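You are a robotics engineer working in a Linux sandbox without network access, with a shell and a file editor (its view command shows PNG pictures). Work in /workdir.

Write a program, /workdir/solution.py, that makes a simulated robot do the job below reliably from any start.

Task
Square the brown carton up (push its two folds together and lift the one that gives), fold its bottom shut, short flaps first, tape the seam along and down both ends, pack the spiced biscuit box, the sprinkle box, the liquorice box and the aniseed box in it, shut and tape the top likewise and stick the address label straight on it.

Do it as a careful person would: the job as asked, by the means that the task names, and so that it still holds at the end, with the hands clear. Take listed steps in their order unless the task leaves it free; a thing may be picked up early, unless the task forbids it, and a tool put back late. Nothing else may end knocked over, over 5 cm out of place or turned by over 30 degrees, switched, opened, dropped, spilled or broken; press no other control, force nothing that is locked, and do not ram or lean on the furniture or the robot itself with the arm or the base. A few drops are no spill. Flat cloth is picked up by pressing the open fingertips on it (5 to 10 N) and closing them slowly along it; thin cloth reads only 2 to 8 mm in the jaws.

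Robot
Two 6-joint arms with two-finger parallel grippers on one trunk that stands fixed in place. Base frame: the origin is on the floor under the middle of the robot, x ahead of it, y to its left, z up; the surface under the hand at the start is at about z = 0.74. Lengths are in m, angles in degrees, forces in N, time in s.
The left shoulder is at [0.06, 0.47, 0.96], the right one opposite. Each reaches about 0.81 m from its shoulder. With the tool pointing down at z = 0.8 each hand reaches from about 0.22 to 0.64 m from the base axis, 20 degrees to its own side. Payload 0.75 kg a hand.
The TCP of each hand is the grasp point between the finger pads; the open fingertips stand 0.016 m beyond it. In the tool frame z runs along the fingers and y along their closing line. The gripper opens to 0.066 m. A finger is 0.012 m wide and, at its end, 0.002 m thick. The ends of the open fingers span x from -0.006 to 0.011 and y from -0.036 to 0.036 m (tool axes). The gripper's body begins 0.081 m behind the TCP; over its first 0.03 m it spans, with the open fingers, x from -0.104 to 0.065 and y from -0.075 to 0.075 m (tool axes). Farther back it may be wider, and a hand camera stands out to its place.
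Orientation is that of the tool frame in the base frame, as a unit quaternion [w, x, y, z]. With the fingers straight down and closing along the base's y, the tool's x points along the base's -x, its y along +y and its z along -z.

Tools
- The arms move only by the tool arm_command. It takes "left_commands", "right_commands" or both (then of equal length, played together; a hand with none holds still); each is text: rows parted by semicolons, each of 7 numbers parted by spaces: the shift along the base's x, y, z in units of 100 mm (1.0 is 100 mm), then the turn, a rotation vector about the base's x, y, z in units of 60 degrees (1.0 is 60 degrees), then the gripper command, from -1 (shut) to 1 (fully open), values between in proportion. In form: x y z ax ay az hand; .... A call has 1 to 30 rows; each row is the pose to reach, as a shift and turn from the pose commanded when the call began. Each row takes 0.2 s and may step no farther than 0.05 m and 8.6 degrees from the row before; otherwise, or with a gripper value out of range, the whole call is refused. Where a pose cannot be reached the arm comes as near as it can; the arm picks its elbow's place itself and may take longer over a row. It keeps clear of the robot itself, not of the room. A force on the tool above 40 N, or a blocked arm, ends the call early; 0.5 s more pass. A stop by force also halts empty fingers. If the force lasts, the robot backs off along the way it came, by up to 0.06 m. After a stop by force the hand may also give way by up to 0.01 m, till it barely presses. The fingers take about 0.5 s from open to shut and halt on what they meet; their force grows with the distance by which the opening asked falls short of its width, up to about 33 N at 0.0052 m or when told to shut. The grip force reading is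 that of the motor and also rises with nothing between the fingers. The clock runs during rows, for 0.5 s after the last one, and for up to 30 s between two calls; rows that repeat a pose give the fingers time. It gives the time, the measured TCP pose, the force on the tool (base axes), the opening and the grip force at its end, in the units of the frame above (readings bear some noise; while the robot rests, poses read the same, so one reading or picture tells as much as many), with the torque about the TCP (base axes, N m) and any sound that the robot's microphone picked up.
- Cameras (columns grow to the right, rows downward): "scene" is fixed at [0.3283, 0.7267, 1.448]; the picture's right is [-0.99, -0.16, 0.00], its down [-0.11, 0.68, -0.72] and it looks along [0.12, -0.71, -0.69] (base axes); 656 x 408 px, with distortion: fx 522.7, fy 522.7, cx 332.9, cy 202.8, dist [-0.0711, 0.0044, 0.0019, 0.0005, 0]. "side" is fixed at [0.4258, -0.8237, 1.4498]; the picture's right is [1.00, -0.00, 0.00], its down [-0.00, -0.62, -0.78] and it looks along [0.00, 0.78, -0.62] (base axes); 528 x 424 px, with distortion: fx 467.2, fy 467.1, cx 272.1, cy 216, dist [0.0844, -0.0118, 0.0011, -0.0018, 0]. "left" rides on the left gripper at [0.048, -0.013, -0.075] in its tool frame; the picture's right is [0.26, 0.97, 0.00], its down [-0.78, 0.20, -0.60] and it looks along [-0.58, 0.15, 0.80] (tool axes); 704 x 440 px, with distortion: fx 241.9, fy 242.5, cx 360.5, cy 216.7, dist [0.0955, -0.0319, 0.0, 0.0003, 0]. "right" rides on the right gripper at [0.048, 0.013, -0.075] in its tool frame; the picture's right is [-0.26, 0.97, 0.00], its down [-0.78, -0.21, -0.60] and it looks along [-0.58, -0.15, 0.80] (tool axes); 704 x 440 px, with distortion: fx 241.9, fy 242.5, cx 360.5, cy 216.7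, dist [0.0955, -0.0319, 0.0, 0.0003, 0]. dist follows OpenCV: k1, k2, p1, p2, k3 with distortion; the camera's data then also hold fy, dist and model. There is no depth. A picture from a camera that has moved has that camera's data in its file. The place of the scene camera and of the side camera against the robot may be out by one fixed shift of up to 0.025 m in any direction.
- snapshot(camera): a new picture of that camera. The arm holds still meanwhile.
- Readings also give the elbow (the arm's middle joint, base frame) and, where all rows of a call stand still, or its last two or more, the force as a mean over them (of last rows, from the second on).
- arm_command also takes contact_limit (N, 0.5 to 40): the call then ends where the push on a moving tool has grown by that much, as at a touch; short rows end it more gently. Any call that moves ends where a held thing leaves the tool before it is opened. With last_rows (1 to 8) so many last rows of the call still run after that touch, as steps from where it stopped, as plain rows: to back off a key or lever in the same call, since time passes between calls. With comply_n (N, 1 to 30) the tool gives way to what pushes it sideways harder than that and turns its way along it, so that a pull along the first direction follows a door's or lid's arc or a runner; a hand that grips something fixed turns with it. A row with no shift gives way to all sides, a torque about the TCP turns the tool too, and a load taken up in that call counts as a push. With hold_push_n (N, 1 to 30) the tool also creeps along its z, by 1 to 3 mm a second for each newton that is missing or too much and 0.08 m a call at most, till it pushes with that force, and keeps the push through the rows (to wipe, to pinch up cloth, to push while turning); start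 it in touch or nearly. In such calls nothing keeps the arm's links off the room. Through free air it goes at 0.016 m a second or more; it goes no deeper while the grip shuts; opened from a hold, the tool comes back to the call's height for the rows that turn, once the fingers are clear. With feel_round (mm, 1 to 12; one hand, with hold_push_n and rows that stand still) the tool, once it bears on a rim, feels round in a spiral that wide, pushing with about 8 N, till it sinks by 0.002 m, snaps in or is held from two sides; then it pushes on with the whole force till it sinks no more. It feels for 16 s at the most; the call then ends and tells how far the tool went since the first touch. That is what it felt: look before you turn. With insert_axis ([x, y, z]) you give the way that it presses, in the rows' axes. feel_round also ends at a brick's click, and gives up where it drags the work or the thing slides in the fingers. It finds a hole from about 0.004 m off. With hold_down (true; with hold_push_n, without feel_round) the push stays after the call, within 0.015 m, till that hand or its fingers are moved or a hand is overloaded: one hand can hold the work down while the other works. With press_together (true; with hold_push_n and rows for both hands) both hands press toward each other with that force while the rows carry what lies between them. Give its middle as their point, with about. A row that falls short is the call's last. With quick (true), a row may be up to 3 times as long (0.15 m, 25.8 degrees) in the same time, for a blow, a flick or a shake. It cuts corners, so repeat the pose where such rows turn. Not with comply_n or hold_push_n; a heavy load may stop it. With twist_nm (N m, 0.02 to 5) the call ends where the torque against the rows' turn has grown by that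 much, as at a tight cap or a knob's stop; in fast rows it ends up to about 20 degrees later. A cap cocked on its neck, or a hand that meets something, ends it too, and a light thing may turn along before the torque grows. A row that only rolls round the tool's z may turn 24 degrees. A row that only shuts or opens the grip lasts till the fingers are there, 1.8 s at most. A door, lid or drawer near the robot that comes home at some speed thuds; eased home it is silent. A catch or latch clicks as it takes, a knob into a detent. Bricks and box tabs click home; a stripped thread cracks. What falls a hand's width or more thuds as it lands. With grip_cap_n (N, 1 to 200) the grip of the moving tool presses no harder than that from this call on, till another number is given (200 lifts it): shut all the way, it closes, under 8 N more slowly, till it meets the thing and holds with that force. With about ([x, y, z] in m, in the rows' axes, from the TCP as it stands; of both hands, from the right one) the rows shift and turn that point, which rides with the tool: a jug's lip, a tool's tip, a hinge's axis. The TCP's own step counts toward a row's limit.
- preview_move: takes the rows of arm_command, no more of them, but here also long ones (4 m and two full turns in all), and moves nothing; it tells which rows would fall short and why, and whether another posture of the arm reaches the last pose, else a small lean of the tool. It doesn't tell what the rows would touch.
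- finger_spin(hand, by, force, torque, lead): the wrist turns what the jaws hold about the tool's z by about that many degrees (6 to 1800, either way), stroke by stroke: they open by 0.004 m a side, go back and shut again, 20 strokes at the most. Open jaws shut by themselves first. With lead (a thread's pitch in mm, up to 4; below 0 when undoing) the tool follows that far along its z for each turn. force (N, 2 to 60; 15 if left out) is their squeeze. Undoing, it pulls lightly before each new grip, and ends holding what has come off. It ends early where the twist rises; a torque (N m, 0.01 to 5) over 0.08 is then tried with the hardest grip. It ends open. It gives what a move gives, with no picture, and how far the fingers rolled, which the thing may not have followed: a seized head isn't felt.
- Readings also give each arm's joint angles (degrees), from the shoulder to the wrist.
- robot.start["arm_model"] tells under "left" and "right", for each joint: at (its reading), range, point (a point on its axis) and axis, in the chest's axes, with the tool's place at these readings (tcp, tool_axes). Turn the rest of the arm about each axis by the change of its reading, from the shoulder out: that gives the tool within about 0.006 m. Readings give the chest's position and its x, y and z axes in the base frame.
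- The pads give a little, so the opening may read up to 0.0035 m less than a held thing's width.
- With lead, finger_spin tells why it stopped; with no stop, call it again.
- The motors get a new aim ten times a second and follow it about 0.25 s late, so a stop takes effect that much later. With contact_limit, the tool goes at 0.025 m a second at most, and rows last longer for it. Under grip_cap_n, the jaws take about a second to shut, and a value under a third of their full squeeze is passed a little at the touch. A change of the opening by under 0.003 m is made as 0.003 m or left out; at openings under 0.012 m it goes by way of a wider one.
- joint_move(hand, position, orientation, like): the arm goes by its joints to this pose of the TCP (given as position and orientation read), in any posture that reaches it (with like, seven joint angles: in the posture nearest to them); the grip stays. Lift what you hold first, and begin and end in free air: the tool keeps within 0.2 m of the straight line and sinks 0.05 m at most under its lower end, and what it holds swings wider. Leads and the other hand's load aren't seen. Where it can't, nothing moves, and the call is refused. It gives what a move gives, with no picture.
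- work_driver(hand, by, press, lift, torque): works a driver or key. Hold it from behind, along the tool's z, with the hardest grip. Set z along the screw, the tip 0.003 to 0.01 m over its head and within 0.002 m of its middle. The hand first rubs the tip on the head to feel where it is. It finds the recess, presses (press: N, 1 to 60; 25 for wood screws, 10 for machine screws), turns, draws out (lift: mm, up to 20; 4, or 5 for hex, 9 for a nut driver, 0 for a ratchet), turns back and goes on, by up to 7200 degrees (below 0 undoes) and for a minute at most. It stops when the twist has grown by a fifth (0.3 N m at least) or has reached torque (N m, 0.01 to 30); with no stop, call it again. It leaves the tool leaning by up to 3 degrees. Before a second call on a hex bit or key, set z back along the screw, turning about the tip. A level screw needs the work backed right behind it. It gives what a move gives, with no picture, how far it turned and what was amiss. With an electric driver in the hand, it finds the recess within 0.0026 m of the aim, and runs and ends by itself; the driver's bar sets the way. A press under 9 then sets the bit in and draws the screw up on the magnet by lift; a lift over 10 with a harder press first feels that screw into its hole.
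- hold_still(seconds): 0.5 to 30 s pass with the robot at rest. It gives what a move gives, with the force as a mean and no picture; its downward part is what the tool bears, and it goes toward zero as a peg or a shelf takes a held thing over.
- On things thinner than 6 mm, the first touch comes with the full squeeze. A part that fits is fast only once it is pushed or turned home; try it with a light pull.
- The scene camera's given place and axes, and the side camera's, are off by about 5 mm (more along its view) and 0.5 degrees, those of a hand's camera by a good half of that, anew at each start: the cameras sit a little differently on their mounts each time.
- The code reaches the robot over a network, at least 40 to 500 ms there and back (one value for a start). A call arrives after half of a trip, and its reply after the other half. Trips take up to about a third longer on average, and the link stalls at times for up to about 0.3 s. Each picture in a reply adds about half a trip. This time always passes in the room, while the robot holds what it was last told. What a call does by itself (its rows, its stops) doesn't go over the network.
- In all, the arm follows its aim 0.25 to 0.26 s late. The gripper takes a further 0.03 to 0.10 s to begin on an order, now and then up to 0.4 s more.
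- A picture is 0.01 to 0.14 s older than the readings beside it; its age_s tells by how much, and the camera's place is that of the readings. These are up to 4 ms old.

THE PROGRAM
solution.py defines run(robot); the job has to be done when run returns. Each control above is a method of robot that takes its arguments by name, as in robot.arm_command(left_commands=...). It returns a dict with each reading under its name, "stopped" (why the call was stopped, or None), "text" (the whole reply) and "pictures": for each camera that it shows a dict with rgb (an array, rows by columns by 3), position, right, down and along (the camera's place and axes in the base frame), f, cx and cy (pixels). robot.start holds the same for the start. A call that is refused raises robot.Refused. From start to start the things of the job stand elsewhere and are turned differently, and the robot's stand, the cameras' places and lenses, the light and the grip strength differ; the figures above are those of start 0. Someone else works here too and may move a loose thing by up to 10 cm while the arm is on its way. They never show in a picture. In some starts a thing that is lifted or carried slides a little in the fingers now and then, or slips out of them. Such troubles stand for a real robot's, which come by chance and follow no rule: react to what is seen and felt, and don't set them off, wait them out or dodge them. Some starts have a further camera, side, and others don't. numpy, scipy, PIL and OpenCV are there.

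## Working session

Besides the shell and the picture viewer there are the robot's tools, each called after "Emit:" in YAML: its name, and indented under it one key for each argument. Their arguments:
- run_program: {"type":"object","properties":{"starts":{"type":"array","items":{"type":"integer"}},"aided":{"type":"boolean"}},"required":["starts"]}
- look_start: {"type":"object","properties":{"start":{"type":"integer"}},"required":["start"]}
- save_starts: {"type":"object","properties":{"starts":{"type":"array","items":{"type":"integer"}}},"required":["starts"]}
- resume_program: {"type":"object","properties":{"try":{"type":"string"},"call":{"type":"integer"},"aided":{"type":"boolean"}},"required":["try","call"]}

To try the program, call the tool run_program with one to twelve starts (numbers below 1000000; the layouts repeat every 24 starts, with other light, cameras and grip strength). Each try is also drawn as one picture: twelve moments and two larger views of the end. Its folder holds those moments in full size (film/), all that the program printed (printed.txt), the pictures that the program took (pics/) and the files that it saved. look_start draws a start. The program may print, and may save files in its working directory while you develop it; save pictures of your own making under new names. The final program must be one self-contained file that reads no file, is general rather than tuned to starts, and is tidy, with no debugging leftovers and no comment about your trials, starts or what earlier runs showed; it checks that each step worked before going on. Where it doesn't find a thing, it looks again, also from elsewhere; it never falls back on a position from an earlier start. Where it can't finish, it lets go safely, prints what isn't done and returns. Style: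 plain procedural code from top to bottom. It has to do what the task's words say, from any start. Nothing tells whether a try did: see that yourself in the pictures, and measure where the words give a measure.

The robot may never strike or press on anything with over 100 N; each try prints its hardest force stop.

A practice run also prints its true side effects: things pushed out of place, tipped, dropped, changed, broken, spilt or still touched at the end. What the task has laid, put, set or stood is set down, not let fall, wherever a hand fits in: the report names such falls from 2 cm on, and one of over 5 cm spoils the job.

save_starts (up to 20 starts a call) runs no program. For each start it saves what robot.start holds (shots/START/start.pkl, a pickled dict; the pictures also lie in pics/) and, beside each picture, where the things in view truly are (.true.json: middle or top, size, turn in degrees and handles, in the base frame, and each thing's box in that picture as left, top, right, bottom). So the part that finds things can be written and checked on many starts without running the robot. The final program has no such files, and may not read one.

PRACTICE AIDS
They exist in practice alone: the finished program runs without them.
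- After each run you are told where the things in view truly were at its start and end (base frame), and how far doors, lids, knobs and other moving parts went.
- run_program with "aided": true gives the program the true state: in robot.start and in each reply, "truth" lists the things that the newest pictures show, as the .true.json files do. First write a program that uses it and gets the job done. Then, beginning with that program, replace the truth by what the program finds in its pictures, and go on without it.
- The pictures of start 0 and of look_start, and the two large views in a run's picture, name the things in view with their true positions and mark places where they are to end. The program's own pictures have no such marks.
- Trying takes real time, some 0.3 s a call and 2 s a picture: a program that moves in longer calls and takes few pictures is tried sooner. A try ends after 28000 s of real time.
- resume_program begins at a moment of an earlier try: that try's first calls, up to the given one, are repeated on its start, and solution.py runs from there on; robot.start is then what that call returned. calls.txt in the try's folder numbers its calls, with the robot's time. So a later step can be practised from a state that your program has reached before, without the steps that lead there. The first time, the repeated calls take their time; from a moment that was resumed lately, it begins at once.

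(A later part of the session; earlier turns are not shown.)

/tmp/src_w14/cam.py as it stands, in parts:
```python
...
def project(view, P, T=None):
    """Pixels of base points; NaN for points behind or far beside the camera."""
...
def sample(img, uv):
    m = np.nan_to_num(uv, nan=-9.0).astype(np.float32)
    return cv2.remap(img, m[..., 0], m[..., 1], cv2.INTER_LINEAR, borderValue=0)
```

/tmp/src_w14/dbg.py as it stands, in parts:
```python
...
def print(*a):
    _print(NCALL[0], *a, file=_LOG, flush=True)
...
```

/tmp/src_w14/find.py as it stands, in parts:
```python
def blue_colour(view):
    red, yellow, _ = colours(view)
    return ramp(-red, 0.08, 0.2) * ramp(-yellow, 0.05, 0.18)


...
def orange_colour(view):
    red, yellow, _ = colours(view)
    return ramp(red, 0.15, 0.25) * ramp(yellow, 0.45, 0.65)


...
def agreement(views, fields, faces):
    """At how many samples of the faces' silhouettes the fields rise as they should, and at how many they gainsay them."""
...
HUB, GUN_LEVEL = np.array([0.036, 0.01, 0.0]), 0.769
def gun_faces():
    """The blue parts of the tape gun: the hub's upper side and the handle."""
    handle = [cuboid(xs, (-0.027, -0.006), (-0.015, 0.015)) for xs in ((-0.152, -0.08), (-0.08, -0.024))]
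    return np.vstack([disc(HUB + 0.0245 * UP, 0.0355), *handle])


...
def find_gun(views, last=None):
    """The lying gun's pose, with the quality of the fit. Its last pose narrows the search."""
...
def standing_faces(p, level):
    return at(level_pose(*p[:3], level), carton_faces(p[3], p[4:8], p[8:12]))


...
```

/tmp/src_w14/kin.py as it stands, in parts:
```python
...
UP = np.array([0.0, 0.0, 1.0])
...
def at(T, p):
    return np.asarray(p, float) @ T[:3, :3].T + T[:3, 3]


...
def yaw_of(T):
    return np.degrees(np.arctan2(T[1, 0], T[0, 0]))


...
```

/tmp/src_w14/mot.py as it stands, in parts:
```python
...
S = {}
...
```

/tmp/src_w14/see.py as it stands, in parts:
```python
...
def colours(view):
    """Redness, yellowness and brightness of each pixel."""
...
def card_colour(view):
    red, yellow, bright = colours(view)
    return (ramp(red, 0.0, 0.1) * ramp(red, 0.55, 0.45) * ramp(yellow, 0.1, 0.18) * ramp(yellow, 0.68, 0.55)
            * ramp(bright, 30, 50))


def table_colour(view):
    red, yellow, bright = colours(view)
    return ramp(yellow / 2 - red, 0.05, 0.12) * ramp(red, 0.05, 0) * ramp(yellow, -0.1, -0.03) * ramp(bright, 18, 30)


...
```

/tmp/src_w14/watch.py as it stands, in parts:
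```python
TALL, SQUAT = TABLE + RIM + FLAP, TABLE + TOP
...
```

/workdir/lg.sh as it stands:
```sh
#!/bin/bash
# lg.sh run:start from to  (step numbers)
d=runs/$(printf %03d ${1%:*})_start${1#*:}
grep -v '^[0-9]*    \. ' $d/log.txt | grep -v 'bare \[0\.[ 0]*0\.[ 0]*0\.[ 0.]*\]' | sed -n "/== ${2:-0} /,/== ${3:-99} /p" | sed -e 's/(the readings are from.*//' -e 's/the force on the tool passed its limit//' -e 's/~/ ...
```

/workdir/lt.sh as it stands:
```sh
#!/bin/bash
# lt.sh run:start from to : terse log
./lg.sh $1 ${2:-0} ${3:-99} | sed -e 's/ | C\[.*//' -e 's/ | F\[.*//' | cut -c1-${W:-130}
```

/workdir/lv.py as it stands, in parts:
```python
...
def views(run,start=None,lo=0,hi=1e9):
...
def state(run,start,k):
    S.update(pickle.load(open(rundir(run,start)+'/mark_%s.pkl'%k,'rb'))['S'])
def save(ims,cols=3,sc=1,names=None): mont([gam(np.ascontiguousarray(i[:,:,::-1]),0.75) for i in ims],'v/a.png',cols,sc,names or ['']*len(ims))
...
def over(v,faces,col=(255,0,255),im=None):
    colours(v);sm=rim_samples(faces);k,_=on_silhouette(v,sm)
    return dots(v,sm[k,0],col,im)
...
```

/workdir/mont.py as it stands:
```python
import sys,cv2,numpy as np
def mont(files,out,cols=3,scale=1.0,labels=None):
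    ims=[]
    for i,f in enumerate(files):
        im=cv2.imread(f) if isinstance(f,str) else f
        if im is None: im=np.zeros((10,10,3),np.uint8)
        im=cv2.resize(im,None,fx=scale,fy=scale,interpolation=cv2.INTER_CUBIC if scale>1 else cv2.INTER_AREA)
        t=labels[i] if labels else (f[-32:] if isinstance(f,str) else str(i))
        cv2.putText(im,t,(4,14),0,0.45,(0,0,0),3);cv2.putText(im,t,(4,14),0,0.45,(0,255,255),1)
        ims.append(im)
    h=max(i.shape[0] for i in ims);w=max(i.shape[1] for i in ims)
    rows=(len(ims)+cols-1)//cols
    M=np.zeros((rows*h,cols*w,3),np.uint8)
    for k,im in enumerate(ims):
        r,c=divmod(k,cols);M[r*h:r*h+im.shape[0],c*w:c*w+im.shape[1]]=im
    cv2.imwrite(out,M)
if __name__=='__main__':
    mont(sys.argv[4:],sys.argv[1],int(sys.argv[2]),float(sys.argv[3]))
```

```bash
cd /workdir && cat > /tmp/a.py <<'E'
from lv import *
V=views(124,25,231,241)
print([(v['n'],v['camera']) for v in V])
state(124,25,8)
print(S['tape gun'][:3,3],yaw_of(S['tape gun']))
ims=[]
for vs in (V[:4],V[4:]):
    G,q=find_gun(vs,S['tape gun']);print(G[:3,3],yaw_of(G),q)
    for v in vs:
        f=blue_colour(v) - table_colour(v) - orange_colour(v) * (v['camera'] == 'right')
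        print(v['camera'],agreement([v],[f],at(G,gun_faces())))
        if v['camera'] in('right','side'): ims+= [over(v,at(G,gun_faces())), cv2.cvtColor(np.uint8(np.clip(f*127+127,0,255)),cv2.COLOR_GRAY2RGB)]
save(ims,2,1)
E
PYTHONPATH=. python3 /tmp/a.py
```

```text
Traceback (most recent call last):
  File "/tmp/a.py", line 1, in <module>
    from lv import *
  File "/workdir/lv.py", line 3, in <module>
    exec(''.join(open('/workdir/src/%s.py'%p).read() for p in PARTS))
    ~~~~^^^^^^^^^^^^^^^^^^^^^^^^^^^^^^^^^^^^^^^^^^^^^^^^^^^^^^^^^^^^^
  File "<string>", line 5, in <module>
ModuleNotFoundError: No module named 'cv2'
```

```bash
cd /workdir && echo $PYTHONPATH; cp /tmp/a.py a.py && python3 a.py
```

```text
[(231, 'side'), (233, 'left'), (234, 'right'), (235, 'scene'), (236, 'side'), (238, 'left'), (239, 'right'), (240, 'scene'), (241, 'side')]
[ 0.406 -0.384  0.769] 0.17402779405526833
[ 0.406 -0.383  0.769] 0.6518232209541484 0.8555045871559633
side [234.   0.]
left [0. 0.]
right [406.   0.]
scene [106. 116.]
[ 0.403 -0.382  0.769] 0.9383954702402398 0.5959147424511545
side [224.   0.]
left [  0. 290.]
right [184.   4.]
scene [ 50. 151.]
side [213.   0.]
```

View /workdir/v/a.png

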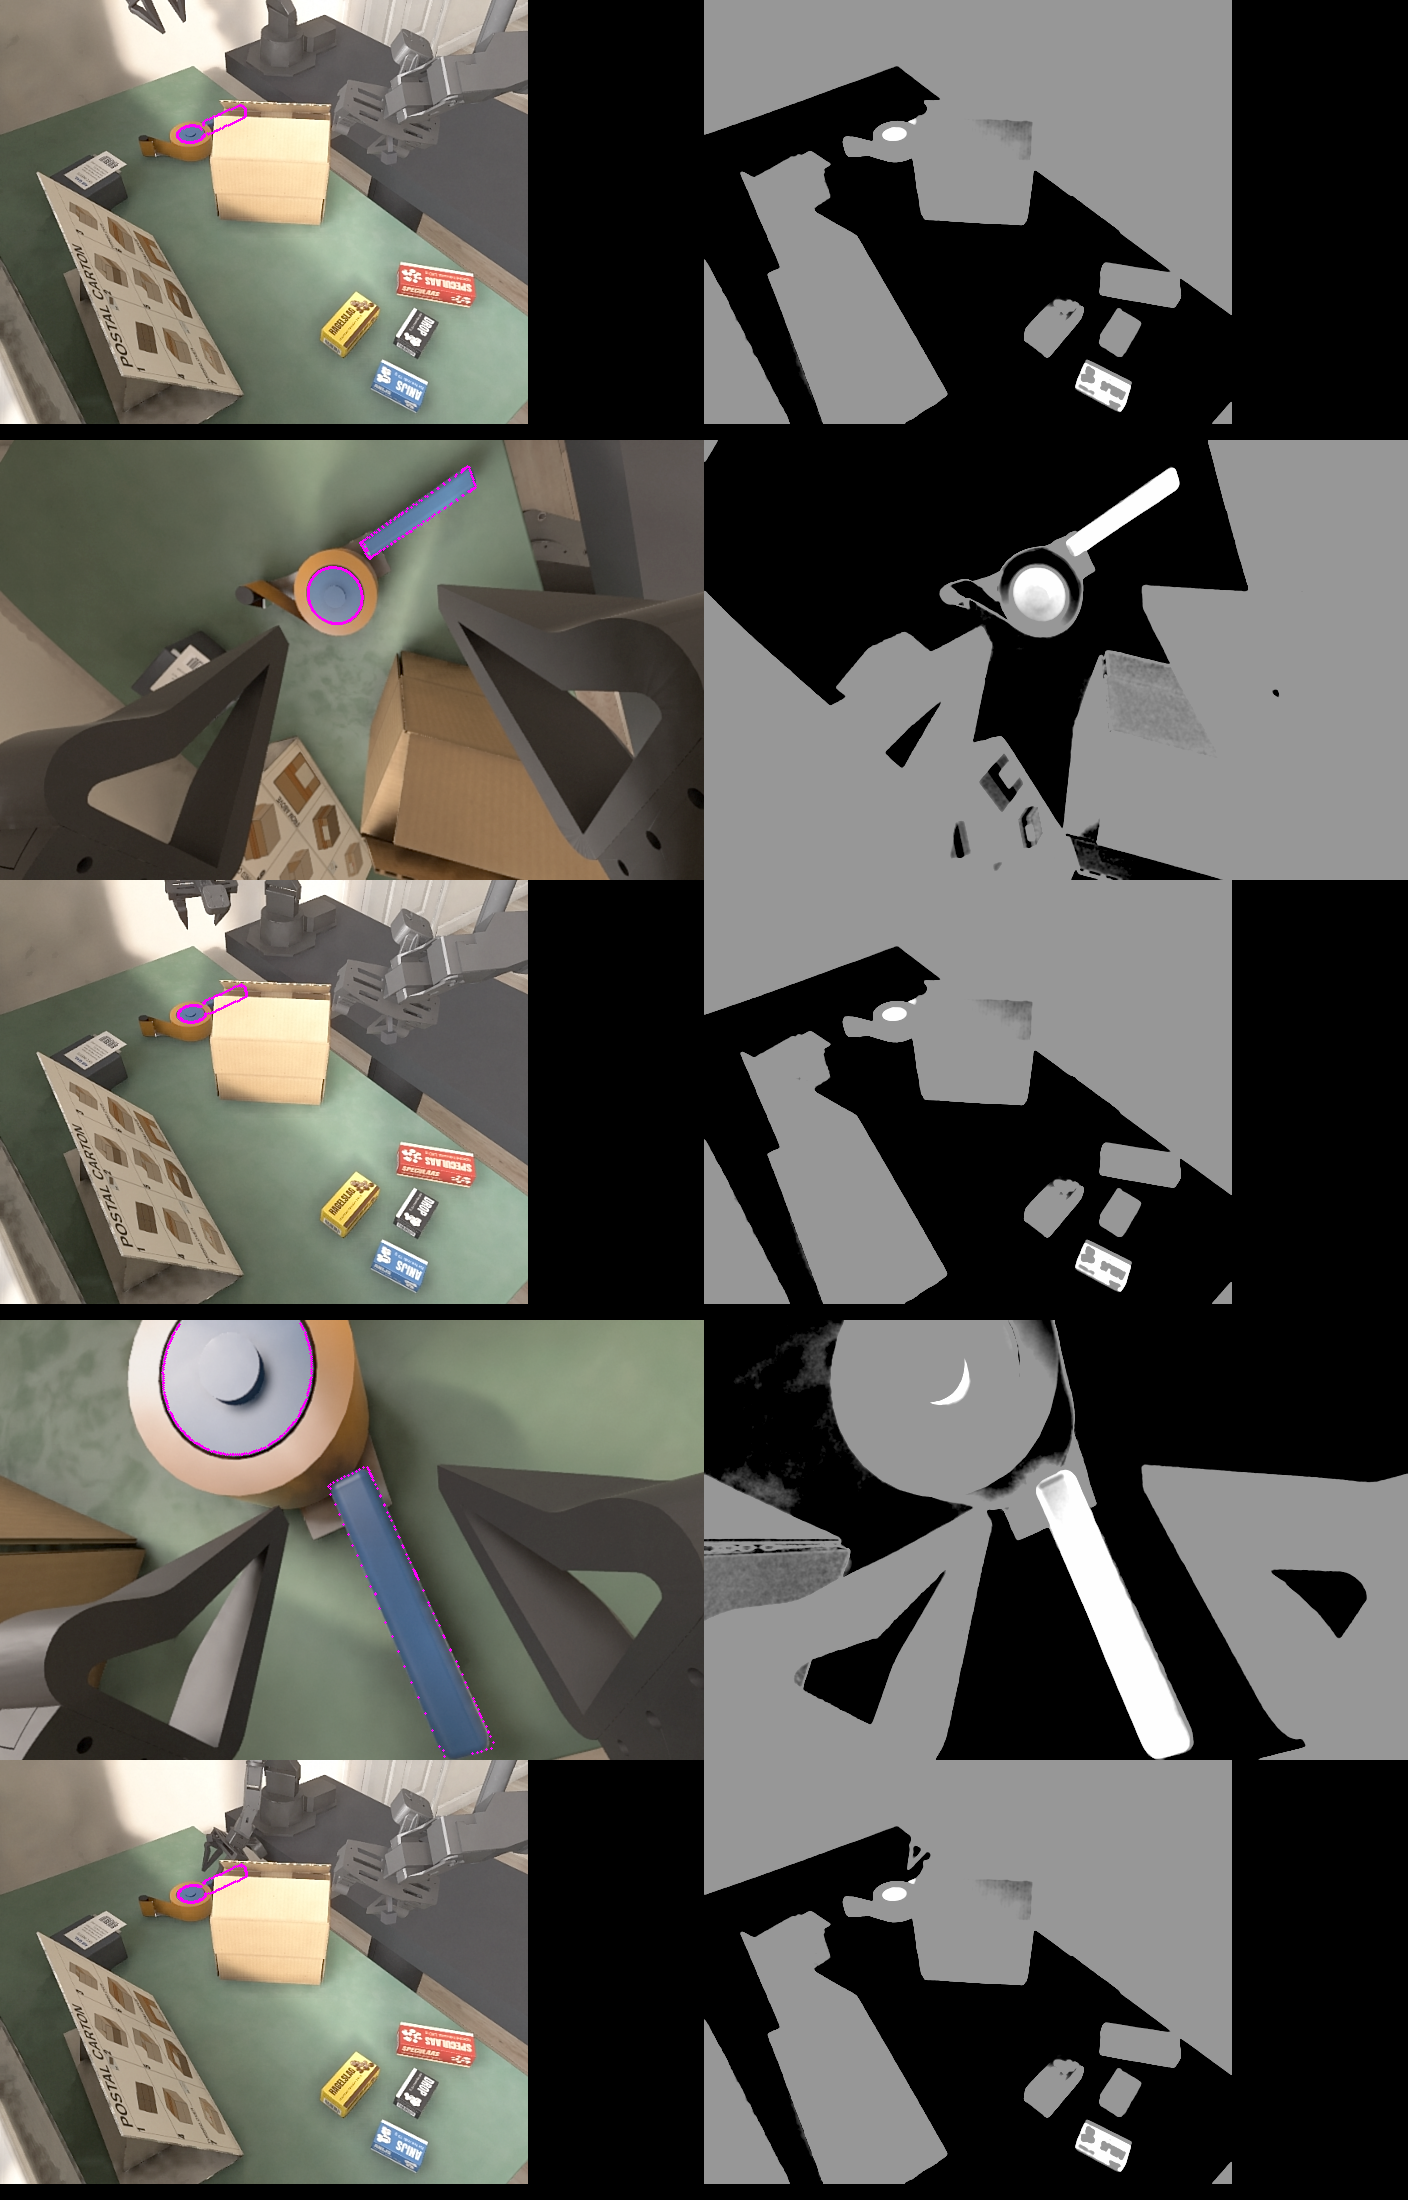

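```bash
cd /workdir && cat > a.py <<'E'
from lv import *
V=views(124,25,238,241)
state(124,25,8)
G,q=find_gun(V,S['tape gun']);ims=[]
for v in V:
    f=blue_colour(v) - table_colour(v) - orange_colour(v) * (v['camera'] == 'right')
    if v['camera'] in('left','scene'):
        ims+= [over(v,at(G,gun_faces())), cv2.cvtColor(np.uint8(np.clip(f*127+127,0,255)),cv2.COLOR_GRAY2RGB)]
        uv=project(v,at(G,HUB+0.0245*UP)[None]);print(v['camera'],uv,[sample(c,uv) for c in colours(v)],v['rgb'][int(uv[0,1]),int(uv[0,0])])
save(ims,2,1)
E
python3 a.py
```

```text
left [[410.724 145.782]] [array([[0.027]], dtype=float32), array([[0.28]], dtype=float32), array([[257.842]], dtype=float32)] [255 249 187]
scene [[357.57   95.737]] [array([[0.01]], dtype=float32), array([[0.023]], dtype=float32), array([[69.747]], dtype=float32)] [67 66 65]
```

View /workdir/v/a.png

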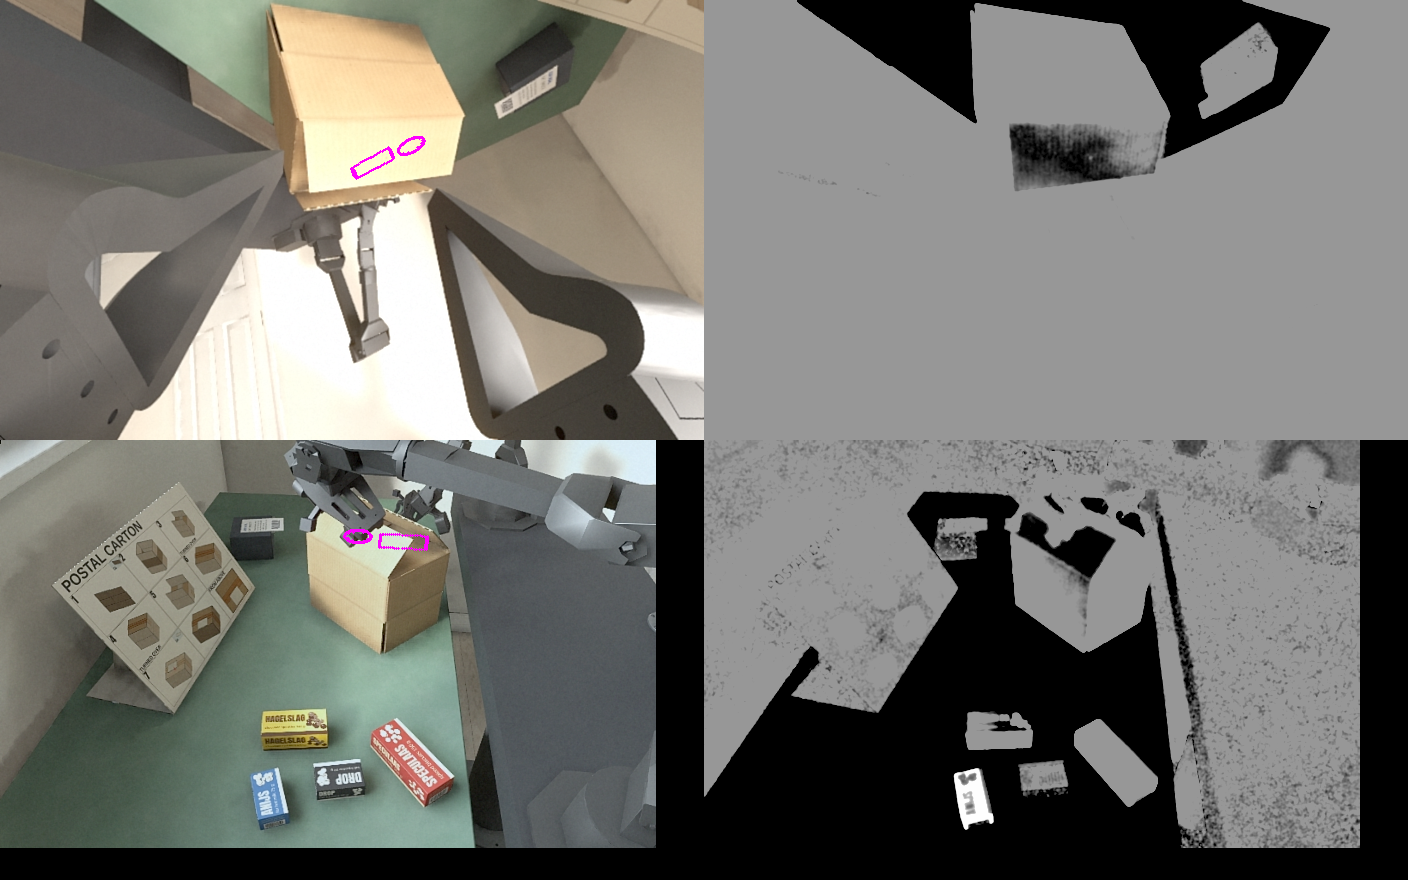

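```bash
cd /workdir && W=170 ./lt.sh 124:27 14 | head -40; echo; W=170 ./lt.sh 124:39 14 | head -40
```

```text
480 == 14 fold the top shut t=811
485 watch q0.87 squat [387 31] y-0 a1 [-1 1 -2 -1] ERR 4 -1 y-0.7
492 grasp 2.5
493 splayed
495 R90
496 Rmax
498 Rrest
503 watch q0.86 squat [384 32] y-1 a1 [-3 -1 -3 85] ERR 4 -2 y-0.2
511 grasp 2.5
512 L
513 near
516 MOVED since 515 spiced biscuit [0.427, 0.074, 0.767] [0.418, 0.079, 0.767] 89.0 92.0
516 MOVED since 515 liquorice box [0.428, 0.076, 0.802] [0.419, 0.081, 0.802] 91.0 94.0
516 MOVED since 515 aniseed box [0.346, 0.073, 0.803] [0.337, 0.075, 0.803] 89.0 92.0
516 far
520 both
521 rest
526 watch q0.85 squat [380 34] y2 a1 [24 54 83 82] ERR 4 -2 y-0.5
535 grasp 2.9
536 L
537 L
538 L
539 near
542 far
546 both
547 rest
552 watch q0.85 squat [379 36] y1 a1 [25 54 82 83] ERR 4 -1 y-0.3
560 grasp 0.0
560 Trouble: the right hand does not hold what it should
571 watch q0.85 squat [378 36] y1 a1 [24 54 82 83] ERR 3 -1 y-0.1
579 grasp 0.0
579 Trouble: the right hand does not hold what it should
590 watch q0.85 squat [378 36] y1 a1 [23 54 81 83] ERR 3 -0 y-0.1
598 grasp 0.0
598 Trouble: the right hand does not hold what it should
609 watch q0.86 squat [378 36] y1 a1 [23 54 81 83] ERR 3 -0 y-0.1
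617 grasp 0.0
617 Trouble: the right hand does not hold what it should
628 watch q0.86 squat [378 36] y1 a1 [23 54 81 83] ERR 3 -1 y-0.2
637 grasp 0.0

551 == 14 fold the top shut t=846
556 watch q0.87 squat [357 85] y8 a2 [45 -1 -2 0] ERR 2 2 y-0.0
562 bare [0. 0. 0.01 0. ]
563 caged
564 MOVED since 563 spiced biscuit [0.393, 0.128, 0.767] [0.413, 0.072, 0.767] 97.0 88.0
564 MOVED since 563 sprinkle box [0.306, 0.115, 0.767] [0.325, 0.073, 0.767] -82.0 -91.0
564 MOVED since 563 liquorice box [0.395, 0.128, 0.802] [0.414, 0.071, 0.802] -83.0 -92.0
564 MOVED since 563 aniseed box [0.313, 0.088, 0.802] [0.327, 0.045, 0.802] -83.0 -92.0
564 shoved
570 watch q0.88 squat [371 37] y-1 a2 [45 1 0 1] ERR 2 2 y0.1
575 bare [0. 0. 0. 0.01]
576 MOVED since 575 spiced biscuit [0.413, 0.071, 0.767] [0.402, 0.055, 0.767] 88.0 86.0
576 MOVED since 575 sprinkle box [0.325, 0.072, 0.767] [0.314, 0.059, 0.767] -91.0 -94.0
576 MOVED since 575 liquorice box [0.414, 0.071, 0.802] [0.402, 0.051, 0.802] -92.0 -93.0
576 MOVED since 575 aniseed box [0.327, 0.044, 0.802] [0.315, 0.031, 0.801] -92.0 -95.0
577 STOP stopped in row 3 (right hand): at 45 N 
588 watch q0.84 squat [364 25] y-1 a2 [47 1 1 20] ERR 4 1 y0.2
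593 bare [0. 0. 0. 0.01]
594 MOVED since 593 sprinkle box [0.316, 0.057, 0.767] [0.31, 0.068, 0.767] -93.0 -97.0
594 MOVED since 593 liquorice box [0.404, 0.051, 0.802] [0.397, 0.055, 0.802] -92.0 -96.0
594 MOVED since 593 aniseed box [0.317, 0.029, 0.801] [0.309, 0.039, 0.801] -93.0 -98.0
597 MOVED since 596 aniseed box [0.309, 0.039, 0.801] [0.303, 0.045, 0.801] -98.0 -101.0
597 grasp 0.0
597 Trouble: the right hand does not hold what it should
608 watch q0.81 squat [347 36] y-8 a2 [49 1 -1 31] ERR 2 1 y-0.4
613 bare [0. 0. 0. 0.01]
614 MOVED since 613 spiced biscuit [0.392, 0.06, 0.767] [0.385, 0.067, 0.767] 80.0 76.0
614 MOVED since 613 sprinkle box [0.305, 0.073, 0.767] [0.299, 0.087, 0.767] -100.0 -105.0
614 MOVED since 613 liquorice box [0.391, 0.056, 0.802] [0.384, 0.063, 0.802] -99.0 -104.0
614 MOVED since 613 aniseed box [0.303, 0.045, 0.801] [0.295, 0.059, 0.801] -101.0 -105.0
617 grasp 0.0
617 Trouble: the right hand does not hold what it should
628 watch q0.86 squat [332 51] y-16 a1 [0 1 -4 37] ERR 2 -3 y0.0
629 TEXT right hand out of reach, approached as far as the arm can: row 26 (row 26: the arm would meet the robot's body; short by 0.022 m and 0.0 degrees) (array([84., 18
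630 TEXT right hand out of reach, approached as far as the arm can: row 1 (row 1: the arm would meet the robot's body; short by 0.02 m and 1.0 degrees) (array([84., 18., 
631 TEXT right hand out of reach, approached as far as the arm can: row 1 (row 1: the arm would meet the robot's body; short by 0.018 m and 1.0 degrees) (array([84., 18.,
636 caged
637 MOVED since 636 spiced biscuit [0.38, 0.071, 0.767] [0.408, 0.065, 0.767] 73.0 86.0
637 MOVED since 636 sprinkle box [0.296, 0.094, 0.767] [0.321, 0.069, 0.767] -107.0 -94.0
637 MOVED since 636 liquorice box [0.379, 0.066, 0.802] [0.408, 0.061, 0.802] -106.0 -93.0
```

```bash
cd /workdir && cat src/flap.py src/stand.py
```

```text
RIM, FLAP, TOP = DEEP / 2, 0.0868, 0.0525
OUT = {h: np.array([0, -m, 0]) for h, m in MIRROR.items()}


def leaning(h, lean):
    """A hand leaning toward its own end of the carton, with its fingers closing across the carton."""
    a = np.radians(lean)
    return frame(-OUT[h] * np.sin(a) - UP * np.cos(a), x=OUT[h])


def on_short_flap(h, E, angle, across, r, lean, aside=0):
    """Shut fingertips on the outside of the short flap at a hand's own end of the carton E."""
    a, M = np.radians(angle), ry(np.radians(aside)) @ leaning(h, lean)
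    p = [across, 0, RIM - CARD] + OUT[h] * (LONG / 2 - r * np.sin(a) + CARD * np.cos(a)) + UP * (r * np.cos(a) + CARD * np.sin(a))
    return E @ pose(p - M @ [np.interp(angle + lean, [85, 95], [-0.003, 0.008]), 0, 0.016], M)


def holding_near_flap(h, E, angle=0):
    hinge = E @ pose([-SHORT / 2 - CARD / 2, 0, RIM], ry(np.radians(angle)))
    return hinge @ pose(0.08 * OUT[h] + (FLAP - 0.014) * UP, leaning(h, 40))


def on_long_flap(h, E, angle, side):
    """Shut fingertips on the outside of the near (side: -1) or far (1) long flap of the carton E."""
    a, M = np.radians(angle), leaning(h, 40)
    p = 0.06 * OUT[h] + [side * (SHORT / 2 - 0.07 * np.sin(a) + CARD * np.cos(a)), 0, RIM + 0.07 * np.cos(a) + CARD * np.sin(a)]
    return E @ pose(p - M @ [0.008, 0, 0.016], M)


def overbend_right_flap(E, angle):
    """While the left hand holds the near flap, the right one bends its short flap so far in that it stays down."""
    hold, high = holding_near_flap('left', E, angle), E[2, 3] + RIM + FLAP + 0.04
    deep = [on_short_flap('right', E, a, 0, np.interp(a, [90, 150], [0.068, 0.06]), np.interp(a, [60, 175], [25, -12]))
            for a in range(-25, 166, 10)]
    if E[2, 3] == TALL:
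        # The open tube folds flat under a push anywhere but beside the held wall.
        first = [on_short_flap('right', E, a, -0.075, 0.068, 25, 20) for a in (*range(-25, 66, 10), 45, 25, 10)]
    else:
        # Long flaps that lean inward would catch the short ones.
        first = [on_long_flap('right', E, a, 1) for a in (55, 0, -22, 0)]
        first[0] = shifted(first[0], 0.06 * UP)
    travel({'left': backed(hold, 0.05), 'right': first[0]}, high, {'left': [hold], 'right': first + deep}, right_grip=SHUT)
    check_carton()
    grasp('left', hold, CARD)
    if E[2, 3] == TALL:
        go(*[{'right': T} for T in first[:-3]], step=0.012)
        dprint('first')
        go(*[{'right': T} for T in first[-3:] + deep[4:-8]], step=0.012)
    else:
        go({'left': holding_near_flap('left', E, -10), 'right': shifted(first[0], -0.03 * UP)}, *[{'right': T} for T in first[1:]], step=0.012)
        dprint('splayed')
        travel({'right': deep[0]}, high, {'right': deep})
        go(*[{'right': T} for T in deep[:-8]], step=0.012)
    dprint('R90')
    go(*[{'right': T} for T in deep[-8:]], {'right': shifted(deep[-1], E[:3, :3] @ OUT['right'] * 0.012)}, step=0.012, rest=2, contact_limit=28)
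    dprint('Rmax')
    go(*[{'right': T} for T in deep[:-12:-1]], {'left': hold}, step=0.015)
    release('left')
    dprint('Rrest')


def fold_the_rest(E, angle):
    """The left hand holds its short flap down until the near long flap lies over it; then the far flap follows."""
    high = E[2, 3] + RIM + FLAP + 0.04
    aside = angle if angle > 15 else -3 if E[2, 3] == TALL else -10
    near = [holding_near_flap('right', E, a) for a in np.linspace(aside, 50, 6)]
    hold = holding_near_flap('right', E, angle)
    short = [on_short_flap('left', E, a, 0.03, np.interp(a, [30, 90], [0.065, 0.05]), np.interp(a, [0, 80], [30, 45]))
             for a in range(-25, 106, 10)]
    travel({'left': short[0], 'right': backed(hold, 0.05)}, high, {'left': short, 'right': near}, left_grip=SHUT)
    check_carton()
    grasp('right', hold, CARD)
    expect(E, 0, [50, 50, 85, 85], STRAIGHT if E[2, 3] == TALL else FOLDED)
    go({'right': near[0], 'turn': 4}, *[{'left': T} for T in short], step=0.01, rest=1)
    dprint('L')
    for _ in range(4):
        if tool('left')[2, 3] > short[-2][2, 3] and force('left')[2] < 22:
            go(steer({'left': short[-1]}, limit=0.006), rest=1)
            dprint('L')
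    go(*[{'right': T} for T in near], turn=4, rest=1)
    dprint('near')
    go({'left': backed(short[-1], 0.07)})
    far = [on_long_flap('left', E, a, 1) for a in range(-45, 96, 10)]
    travel({'left': far[0]}, high, {'left': far})
    go(*[{'left': T} for T in far], step=0.01, rest=1)
    dprint('far')
    go({'right': holding_near_flap('right', E, 20)}, turn=5)
    release('right', gap=0.03)
    last = [on_long_flap('right', E, a, -1) for a in range(5, 96, 10)]
    travel({'right': last[0]}, high, {'right': last}, right_grip=SHUT)
    go(*[{'right': T} for T in last], step=0.01, rest=2)
    dprint('both')
    go(*[{'left': far[k - 1], 'right': last[k - 1]} for k in range(-1, -7, -1)], step=0.015)
    dprint('rest')


def fold_flaps():
    E, shear, flaps = watch()
    if min(flaps[:2]) > 32:
        return True
    if not bring_to('fold' if E[2, 3] == TALL else 'pack', 0.045):
        return False
    if max(flaps[:2]) < 12:
        E = E @ pose([0, -SHORT / 2 * np.sin(np.radians(shear)), 0])
        overbend_right_flap(E, max(flaps[0], -20))
        expect(E, 0, [flaps[0], flaps[1], flaps[2], 85], STRAIGHT if E[2, 3] == TALL else FOLDED)
        E, _, flaps = watch()
    fold_the_rest(E, np.clip(flaps[0], -20, 50))
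    return False


def on_flap(T, bend):
    """The right hand on the upper long flap of the lying tube T, with that flap bent outward."""
    flap = T @ pose([-DEEP / 2, 0, SHORT / 2 + CARD / 2], ry(np.radians(bend)))
    return flap @ pose([0.016 - FLAP, 0, 0], frame(rz(np.radians(25))[:, 0], x=[0, -1, 0]))


def stand_up(T, E):
    """Takes the lying tube T by a flap and rolls it on to its top flaps at E."""
    low = shifted(on_flap(T, 25), -0.012 * UP)
    edge = np.array([RIM + FLAP, 0, -SHORT / 2 - CARD])
    start, end = at(T, edge), at(E, [-SHORT / 2 - CARD, 0, -RIM - FLAP])
    way = []
    for a in range(10, 91, 10):
        s = min(a / 60, 1)
        R = between(T, E, s)[:3, :3] @ ry(np.radians(a))
        tube = pose(start + s * (end - start) + 0.015 * np.sin(np.pi * s) * UP - R @ edge, R)
        way.append(on_flap(tube, np.interp(a, [0, 60, 90], [25, 20, 0])))
    travel({'right': backed(low, 0.05)}, 1.02, {'right': [low] + way}, right_grip=OPEN)
    check_carton()
    go({'right': shifted(low, -0.012 * UP), 'step': 0.012}, {'rows': 1}, {'right': low, 'right_grip': 0.03},
       {'right': on_flap(T, 25), 'right_grip': SHUT, 'rows': 3}, rest=3)
    dprint('flap %.1f' % (opening('right') * 1000))
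    check_grip('right', CARD)
    expect(E, 0, STRAIGHT, STRAIGHT)
    go(*[{'right': A} for A in way], step=0.02, turn=5, rest=1)
    release('right')


def stand_on_end():
    C, angle, _ = watch()
    if C[2, 3] == TALL:
        return True
    stand_up(C @ pose([0, -SHORT * np.cos(np.radians(angle)), SHORT * np.sin(np.radians(angle)) + CARD - SHORT / 2]), station('fold', TALL))
    return False
```

```bash
cd /workdir && cat > a.py <<'E'
from lv import *
import sys
run,st_,lo,hi=map(int,sys.argv[1:5])
V=views(run,st_,lo,hi)
print([(v['n'],v['camera']) for v in V])
p=np.array(eval(sys.argv[5]),float);p[:2]/=1000
ims=[]
for v in V:
    f=card_colour(v) + orange_colour(v) - table_colour(v)
    F=standing_faces(np.array([*p,90,90,90,90]),SQUAT)
    ims+= [over(v,F), cv2.cvtColor(np.uint8(np.clip(f*127+127,0,255)),cv2.COLOR_GRAY2RGB)]
    print(v['camera'],[tuple(agreement([v],[f],standing_faces(np.array([*p[:4],a,*p[5:],90,90,90,90]),SQUAT)).astype(int).tolist()) for a in (-10,0,12,24,36,48,60)])
save(ims,2,1)
E
python3 a.py 124 39 553 556 "[357,85,8,2,45,-1,-2,0]"
```

```text
[(553, 'left'), (554, 'right'), (555, 'scene'), (556, 'side')]
left [(101, 12), (97, 12), (97, 12), (99, 13), (102, 12), (107, 12), (108, 12)]
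right [(79, 19), (84, 19), (83, 19), (88, 19), (93, 19), (92, 19), (92, 19)]
scene [(79, 39), (96, 19), (99, 23), (97, 21), (95, 21), (95, 21), (96, 21)]
side [(156, 6), (141, 12), (144, 6), (144, 10), (157, 14), (155, 14), (154, 14)]
```

View /workdir/v/a.png

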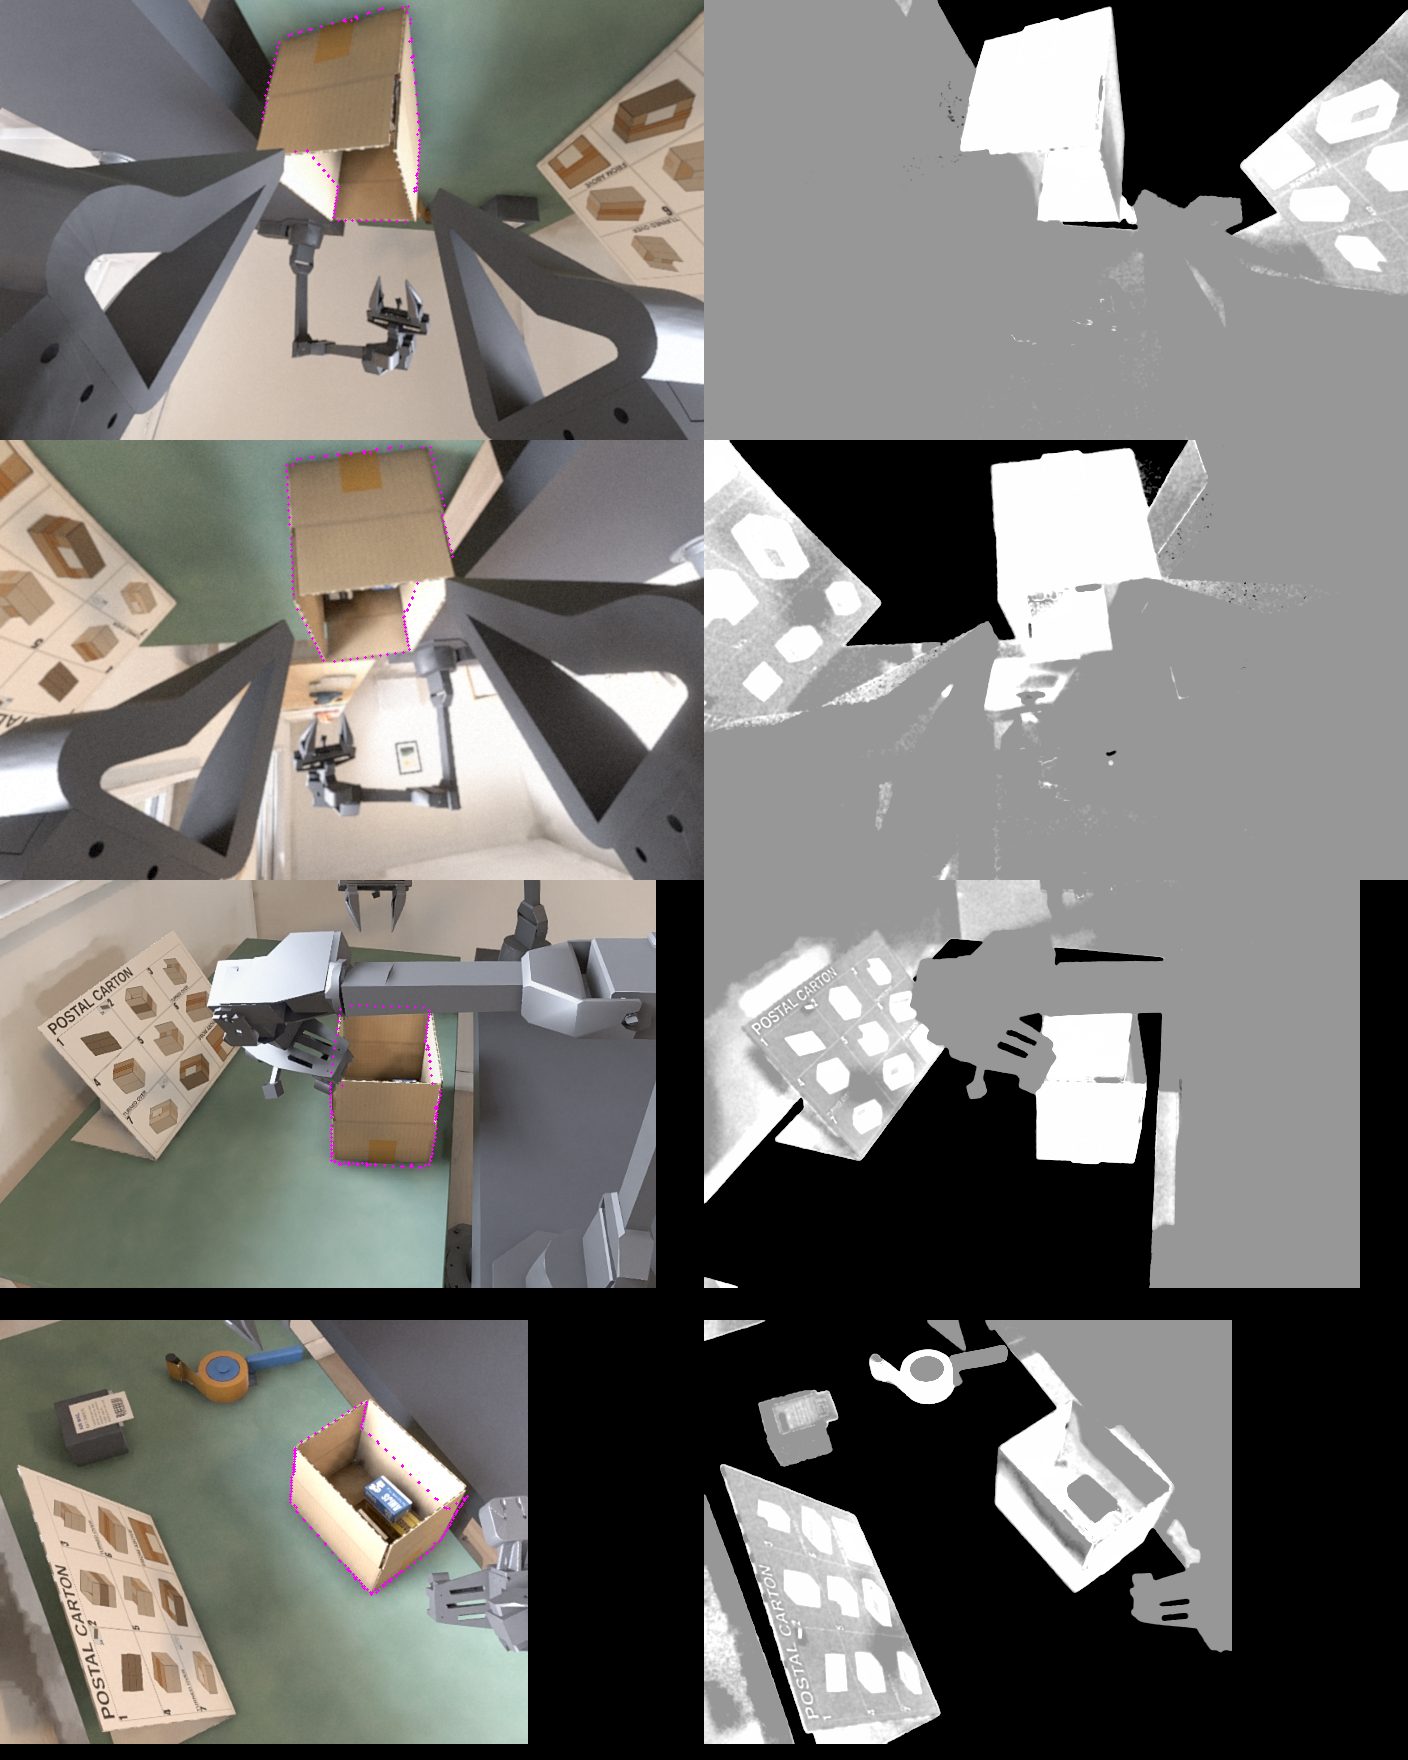

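```bash
cd /workdir && python3 a.py 124 27 523 526 "[380,34,2,1,24,54,83,82]"; cat src/dbg.py src/devrun.py; grep -n "watch" runs/124_start27/log.txt | sed -n 20,24p
```

```text
[(523, 'left'), (524, 'right'), (525, 'scene'), (526, 'side')]
left [(107, 23), (107, 27), (108, 26), (107, 26), (118, 30), (121, 41), (118, 40)]
right [(103, 24), (103, 26), (103, 28), (110, 32), (103, 61), (104, 54), (99, 57)]
scene [(134, 1), (134, 1), (134, 1), (134, 1), (134, 1), (134, 1), (134, 1)]
side [(118, 8), (118, 8), (118, 8), (121, 9), (125, 18), (123, 12), (122, 12)]


# ---- development only ----
import pickle, os, sys, traceback, time as _time
np.set_printoptions(precision=3, suppress=True, linewidth=200)
TR = {}
NCALL = [0]
_LOG = open('log.txt', 'w')
_print = print
def print(*a):
    _print(NCALL[0], *a, file=_LOG, flush=True)
_call = call
def call(name, **args):
    r = _call(name, **args)
    NCALL[0] += 1
    if r.get('heard') and any(k not in ('rip', 'snap') for k in str(r['heard']).replace(',', ' ').split()): print('  heard', r['heard'])
    if name in ('arm_command', 'joint_move'):
        if r['stopped']: print('  STOP', r['stopped'][:110])
        for l in r['text'].split('\n'):
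            if not any(l.startswith(k) for k in ('stop', 'heard', 'time', 'left_', 'right_', 'chest', 'left joints', 'right joints')): print('  TEXT', l[:200], *[(read_joints(h).round(), S['q'][h].round()) for h in HANDS if h in l])
    for t in r.get('truth', []) or []:
        o = TR.get(t['name'])
        if o and 'centre' in t and ('box' in t['name'] or t['name'] in ('brown carton', 'blue tape gun', 'label feeder')):
            d = np.linalg.norm(np.subtract(o['centre'], t['centre']))
            if d > 0.008 and t['name'].split()[-2] not in S.get('what', '') and not ('tape' in t['name'] and 'tape' in S.get('what', '')) and (t['name'] != 'brown carton' or 'room' in S.get('what', '') or 'find' in S.get('what', '')):
                print('  MOVED since', o['t'], t['name'][:14], o['centre'], t['centre'], o['yaw'], t['yaw'])
        TR[t['name']] = dict(t, t=NCALL[0])
    return r
def mark(name):
    pickle.dump({'S': {k: v for k, v in S.items() if k not in ('robot', 'read', 'views', 'watched', 'carried')}, 'n': NCALL[0], 'TR': TR}, open('mark_%s.pkl' % name, 'wb'))
def ang(n):
    t = TR.get('brown carton ' + n)
    return '?' if t is None else '%.0f' % t['now'] + ('' if t['t'] == NCALL[0] else '~')
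def mm(v): return ' '.join('%.0f' % x for x in np.array(v) * 1000)
def fl():
    if 'brown carton' not in TR: return ''
    c = TR['brown carton']
    return 'C[%s] y%.0f t%.0f w%s ' % (mm(c['centre']), c['yaw'], c['tilt'], ang('left wall')) + ' '.join(k + ang(s + ' ' + S.get('end', 'bottom') + ' flap') for k, s in zip('LRFB', ('left', 'right', 'front', 'back')))
def ff(): return 'F%s%s' % (force('left').round().astype(int), force('right').round().astype(int))
def dprint(n): print(' ', n, '|', fl(), ff())
def show(n, quiet=0): print('   .', n, 'w', ang('left wall'), ff())
def gauged(p): return at(S.get('gauge', np.eye(4)), p)
def st(aim):
    s = ''
    g = TR.get('blue tape gun')
    if g and g['t'] == NCALL[0]:
        c = gauged(g['centre']); T = tool('right') @ inv(ON_HANDLE)
        d = unit(c - gauged(g['handles'][0])); Z = unit(T[:3, 2] - d * (d @ T[:3, 2]))
        G = pose(c, frame(Z, x=rot(Z, -np.degrees(np.arctan2(0.0175, 0.0935))) @ d))
        s = mm(at(inv(S['E']), at(G, ROLLER)) - [0, 0, TOP])
    print('   .', mm(aim), '|', mm(roller(S['E'], tool('right'))), '|', s, '|', mm(TR['brown carton']['centre'][:2]) if TR else '', 'F%.0f' % force('right')[2], 'M%.2f' % (np.array(S['read']['right_ft_torque']) @ S['E'][:3, 0]), S['read'].get('heard') or '')
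KEEP = []
_look = look
def look(c):
    v = _look(c)
    KEEP.append(dict({k: x for k, x in v.items() if k != 'rgb'}, TR=dict(TR), n=NCALL[0], tag=S.get('what'), maybe=list(S.get('maybe', [])), gauge=S.get('gauge')))
    return v
def keep(): pickle.dump(KEEP, open('views.pkl', 'wb'))


_carton_state = carton_state
def carton_state(views):
    q, state = _carton_state(views)
    s = ''
    if state:
        level, p = state
        s = '%s [%s] y%.0f a%.0f %s' % ({TABLE: 'lying', TALL: 'tall', SQUAT: 'squat'}[level], mm(p[:2]), p[2], p[3], p[4:8].round().astype(int))
        if 'brown carton' in TR:
            c = TR['brown carton']; walls = carton_shape(level)(p)[[0, 3]].mean(1)
            e = min((w - gauged(c['centre']) for w in walls), key=np.linalg.norm)
            s += ' ERR %s y%.1f' % (mm(e[:2]), (p[2] - c['yaw'] - yaw_of(S.get('gauge', np.eye(4)))) % 180 - 90)
        S['E'] = level_pose(*p[:3], level)
    dprint('watch q%.2f %s' % (q, s))
    return q, state
_calibrate = calibrate
def calibrate(views, place, *a):
    r = _calibrate(views, place, *a)
    if 'brown carton' in TR:
        c = TR['brown carton']; T = level_pose(*c['centre'][:2], c['yaw'] + 90)
        S['gauge'] = r[0] @ inv(T); print('  gauge', mm((r[0] - T)[:2, 3]), '%.1f' % yaw_of(S['gauge']))
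    return r
def run(robot):
    begin(robot)
    for t in robot.start.get('truth', []) or []: TR[t['name']] = dict(t, t=0)
    if RESUME is not None:
        old = pickle.loads(RESUME)
        S.update(old['S']); NCALL[0] = old['n']
        for k, v in old['TR'].items(): TR.setdefault(k, v)
        S.setdefault('gun home', S['tape gun'])
    try:
        for k, (what, *step) in enumerate(JOB):
            if k < S.get('step', 0): continue
            S.update(step=k, what=what, end='top' if k > 9 else 'bottom'); mark(str(k))
            if k >= STOP_AT: break
            print('== %d %s t=%.0f' % (k, what, S['read']['time']))
            if not persist(*step):
                print('NOT DONE', what); _print('NOT DONE', what)
                break
        else:
            _print('all done'); print('ALL DONE')
        persist(withdraw)
    except Exception:
        print(traceback.format_exc()); _print('crash')
    keep()
200:571   watch q0.85 squat [378 36] y1 a1 [24 54 82 83] ERR 3 -1 y-0.1 | C[465 42 792] y-89 t90 w89 L88 R93 F52 B46 F[-5  0 -1][-4 -1 -1]
204:590   watch q0.85 squat [378 36] y1 a1 [23 54 81 83] ERR 3 -0 y-0.1 | C[465 42 792] y-89 t90 w89 L88 R93 F52 B46 F[-7 -1 -1][-5 -1  0]
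208:609   watch q0.86 squat [378 36] y1 a1 [23 54 81 83] ERR 3 -0 y-0.1 | C[465 42 792] y-89 t90 w89 L88 R93 F52 B46 F[-5  0 -1][-5 -1 -2]
212:628   watch q0.86 squat [378 36] y1 a1 [23 54 81 83] ERR 3 -1 y-0.2 | C[465 42 792] y-89 t90 w89 L88 R93 F52 B46 F[-6  1 -1][-5 -2  0]
216:648   watch q0.85 squat [378 36] y1 a1 [23 54 81 83] ERR 3 -1 y-0.1 | C[465 42 792] y-89 t90 w89 L88 R93 F52 B46 F[-5  0 -1][-6 -1  0]
```

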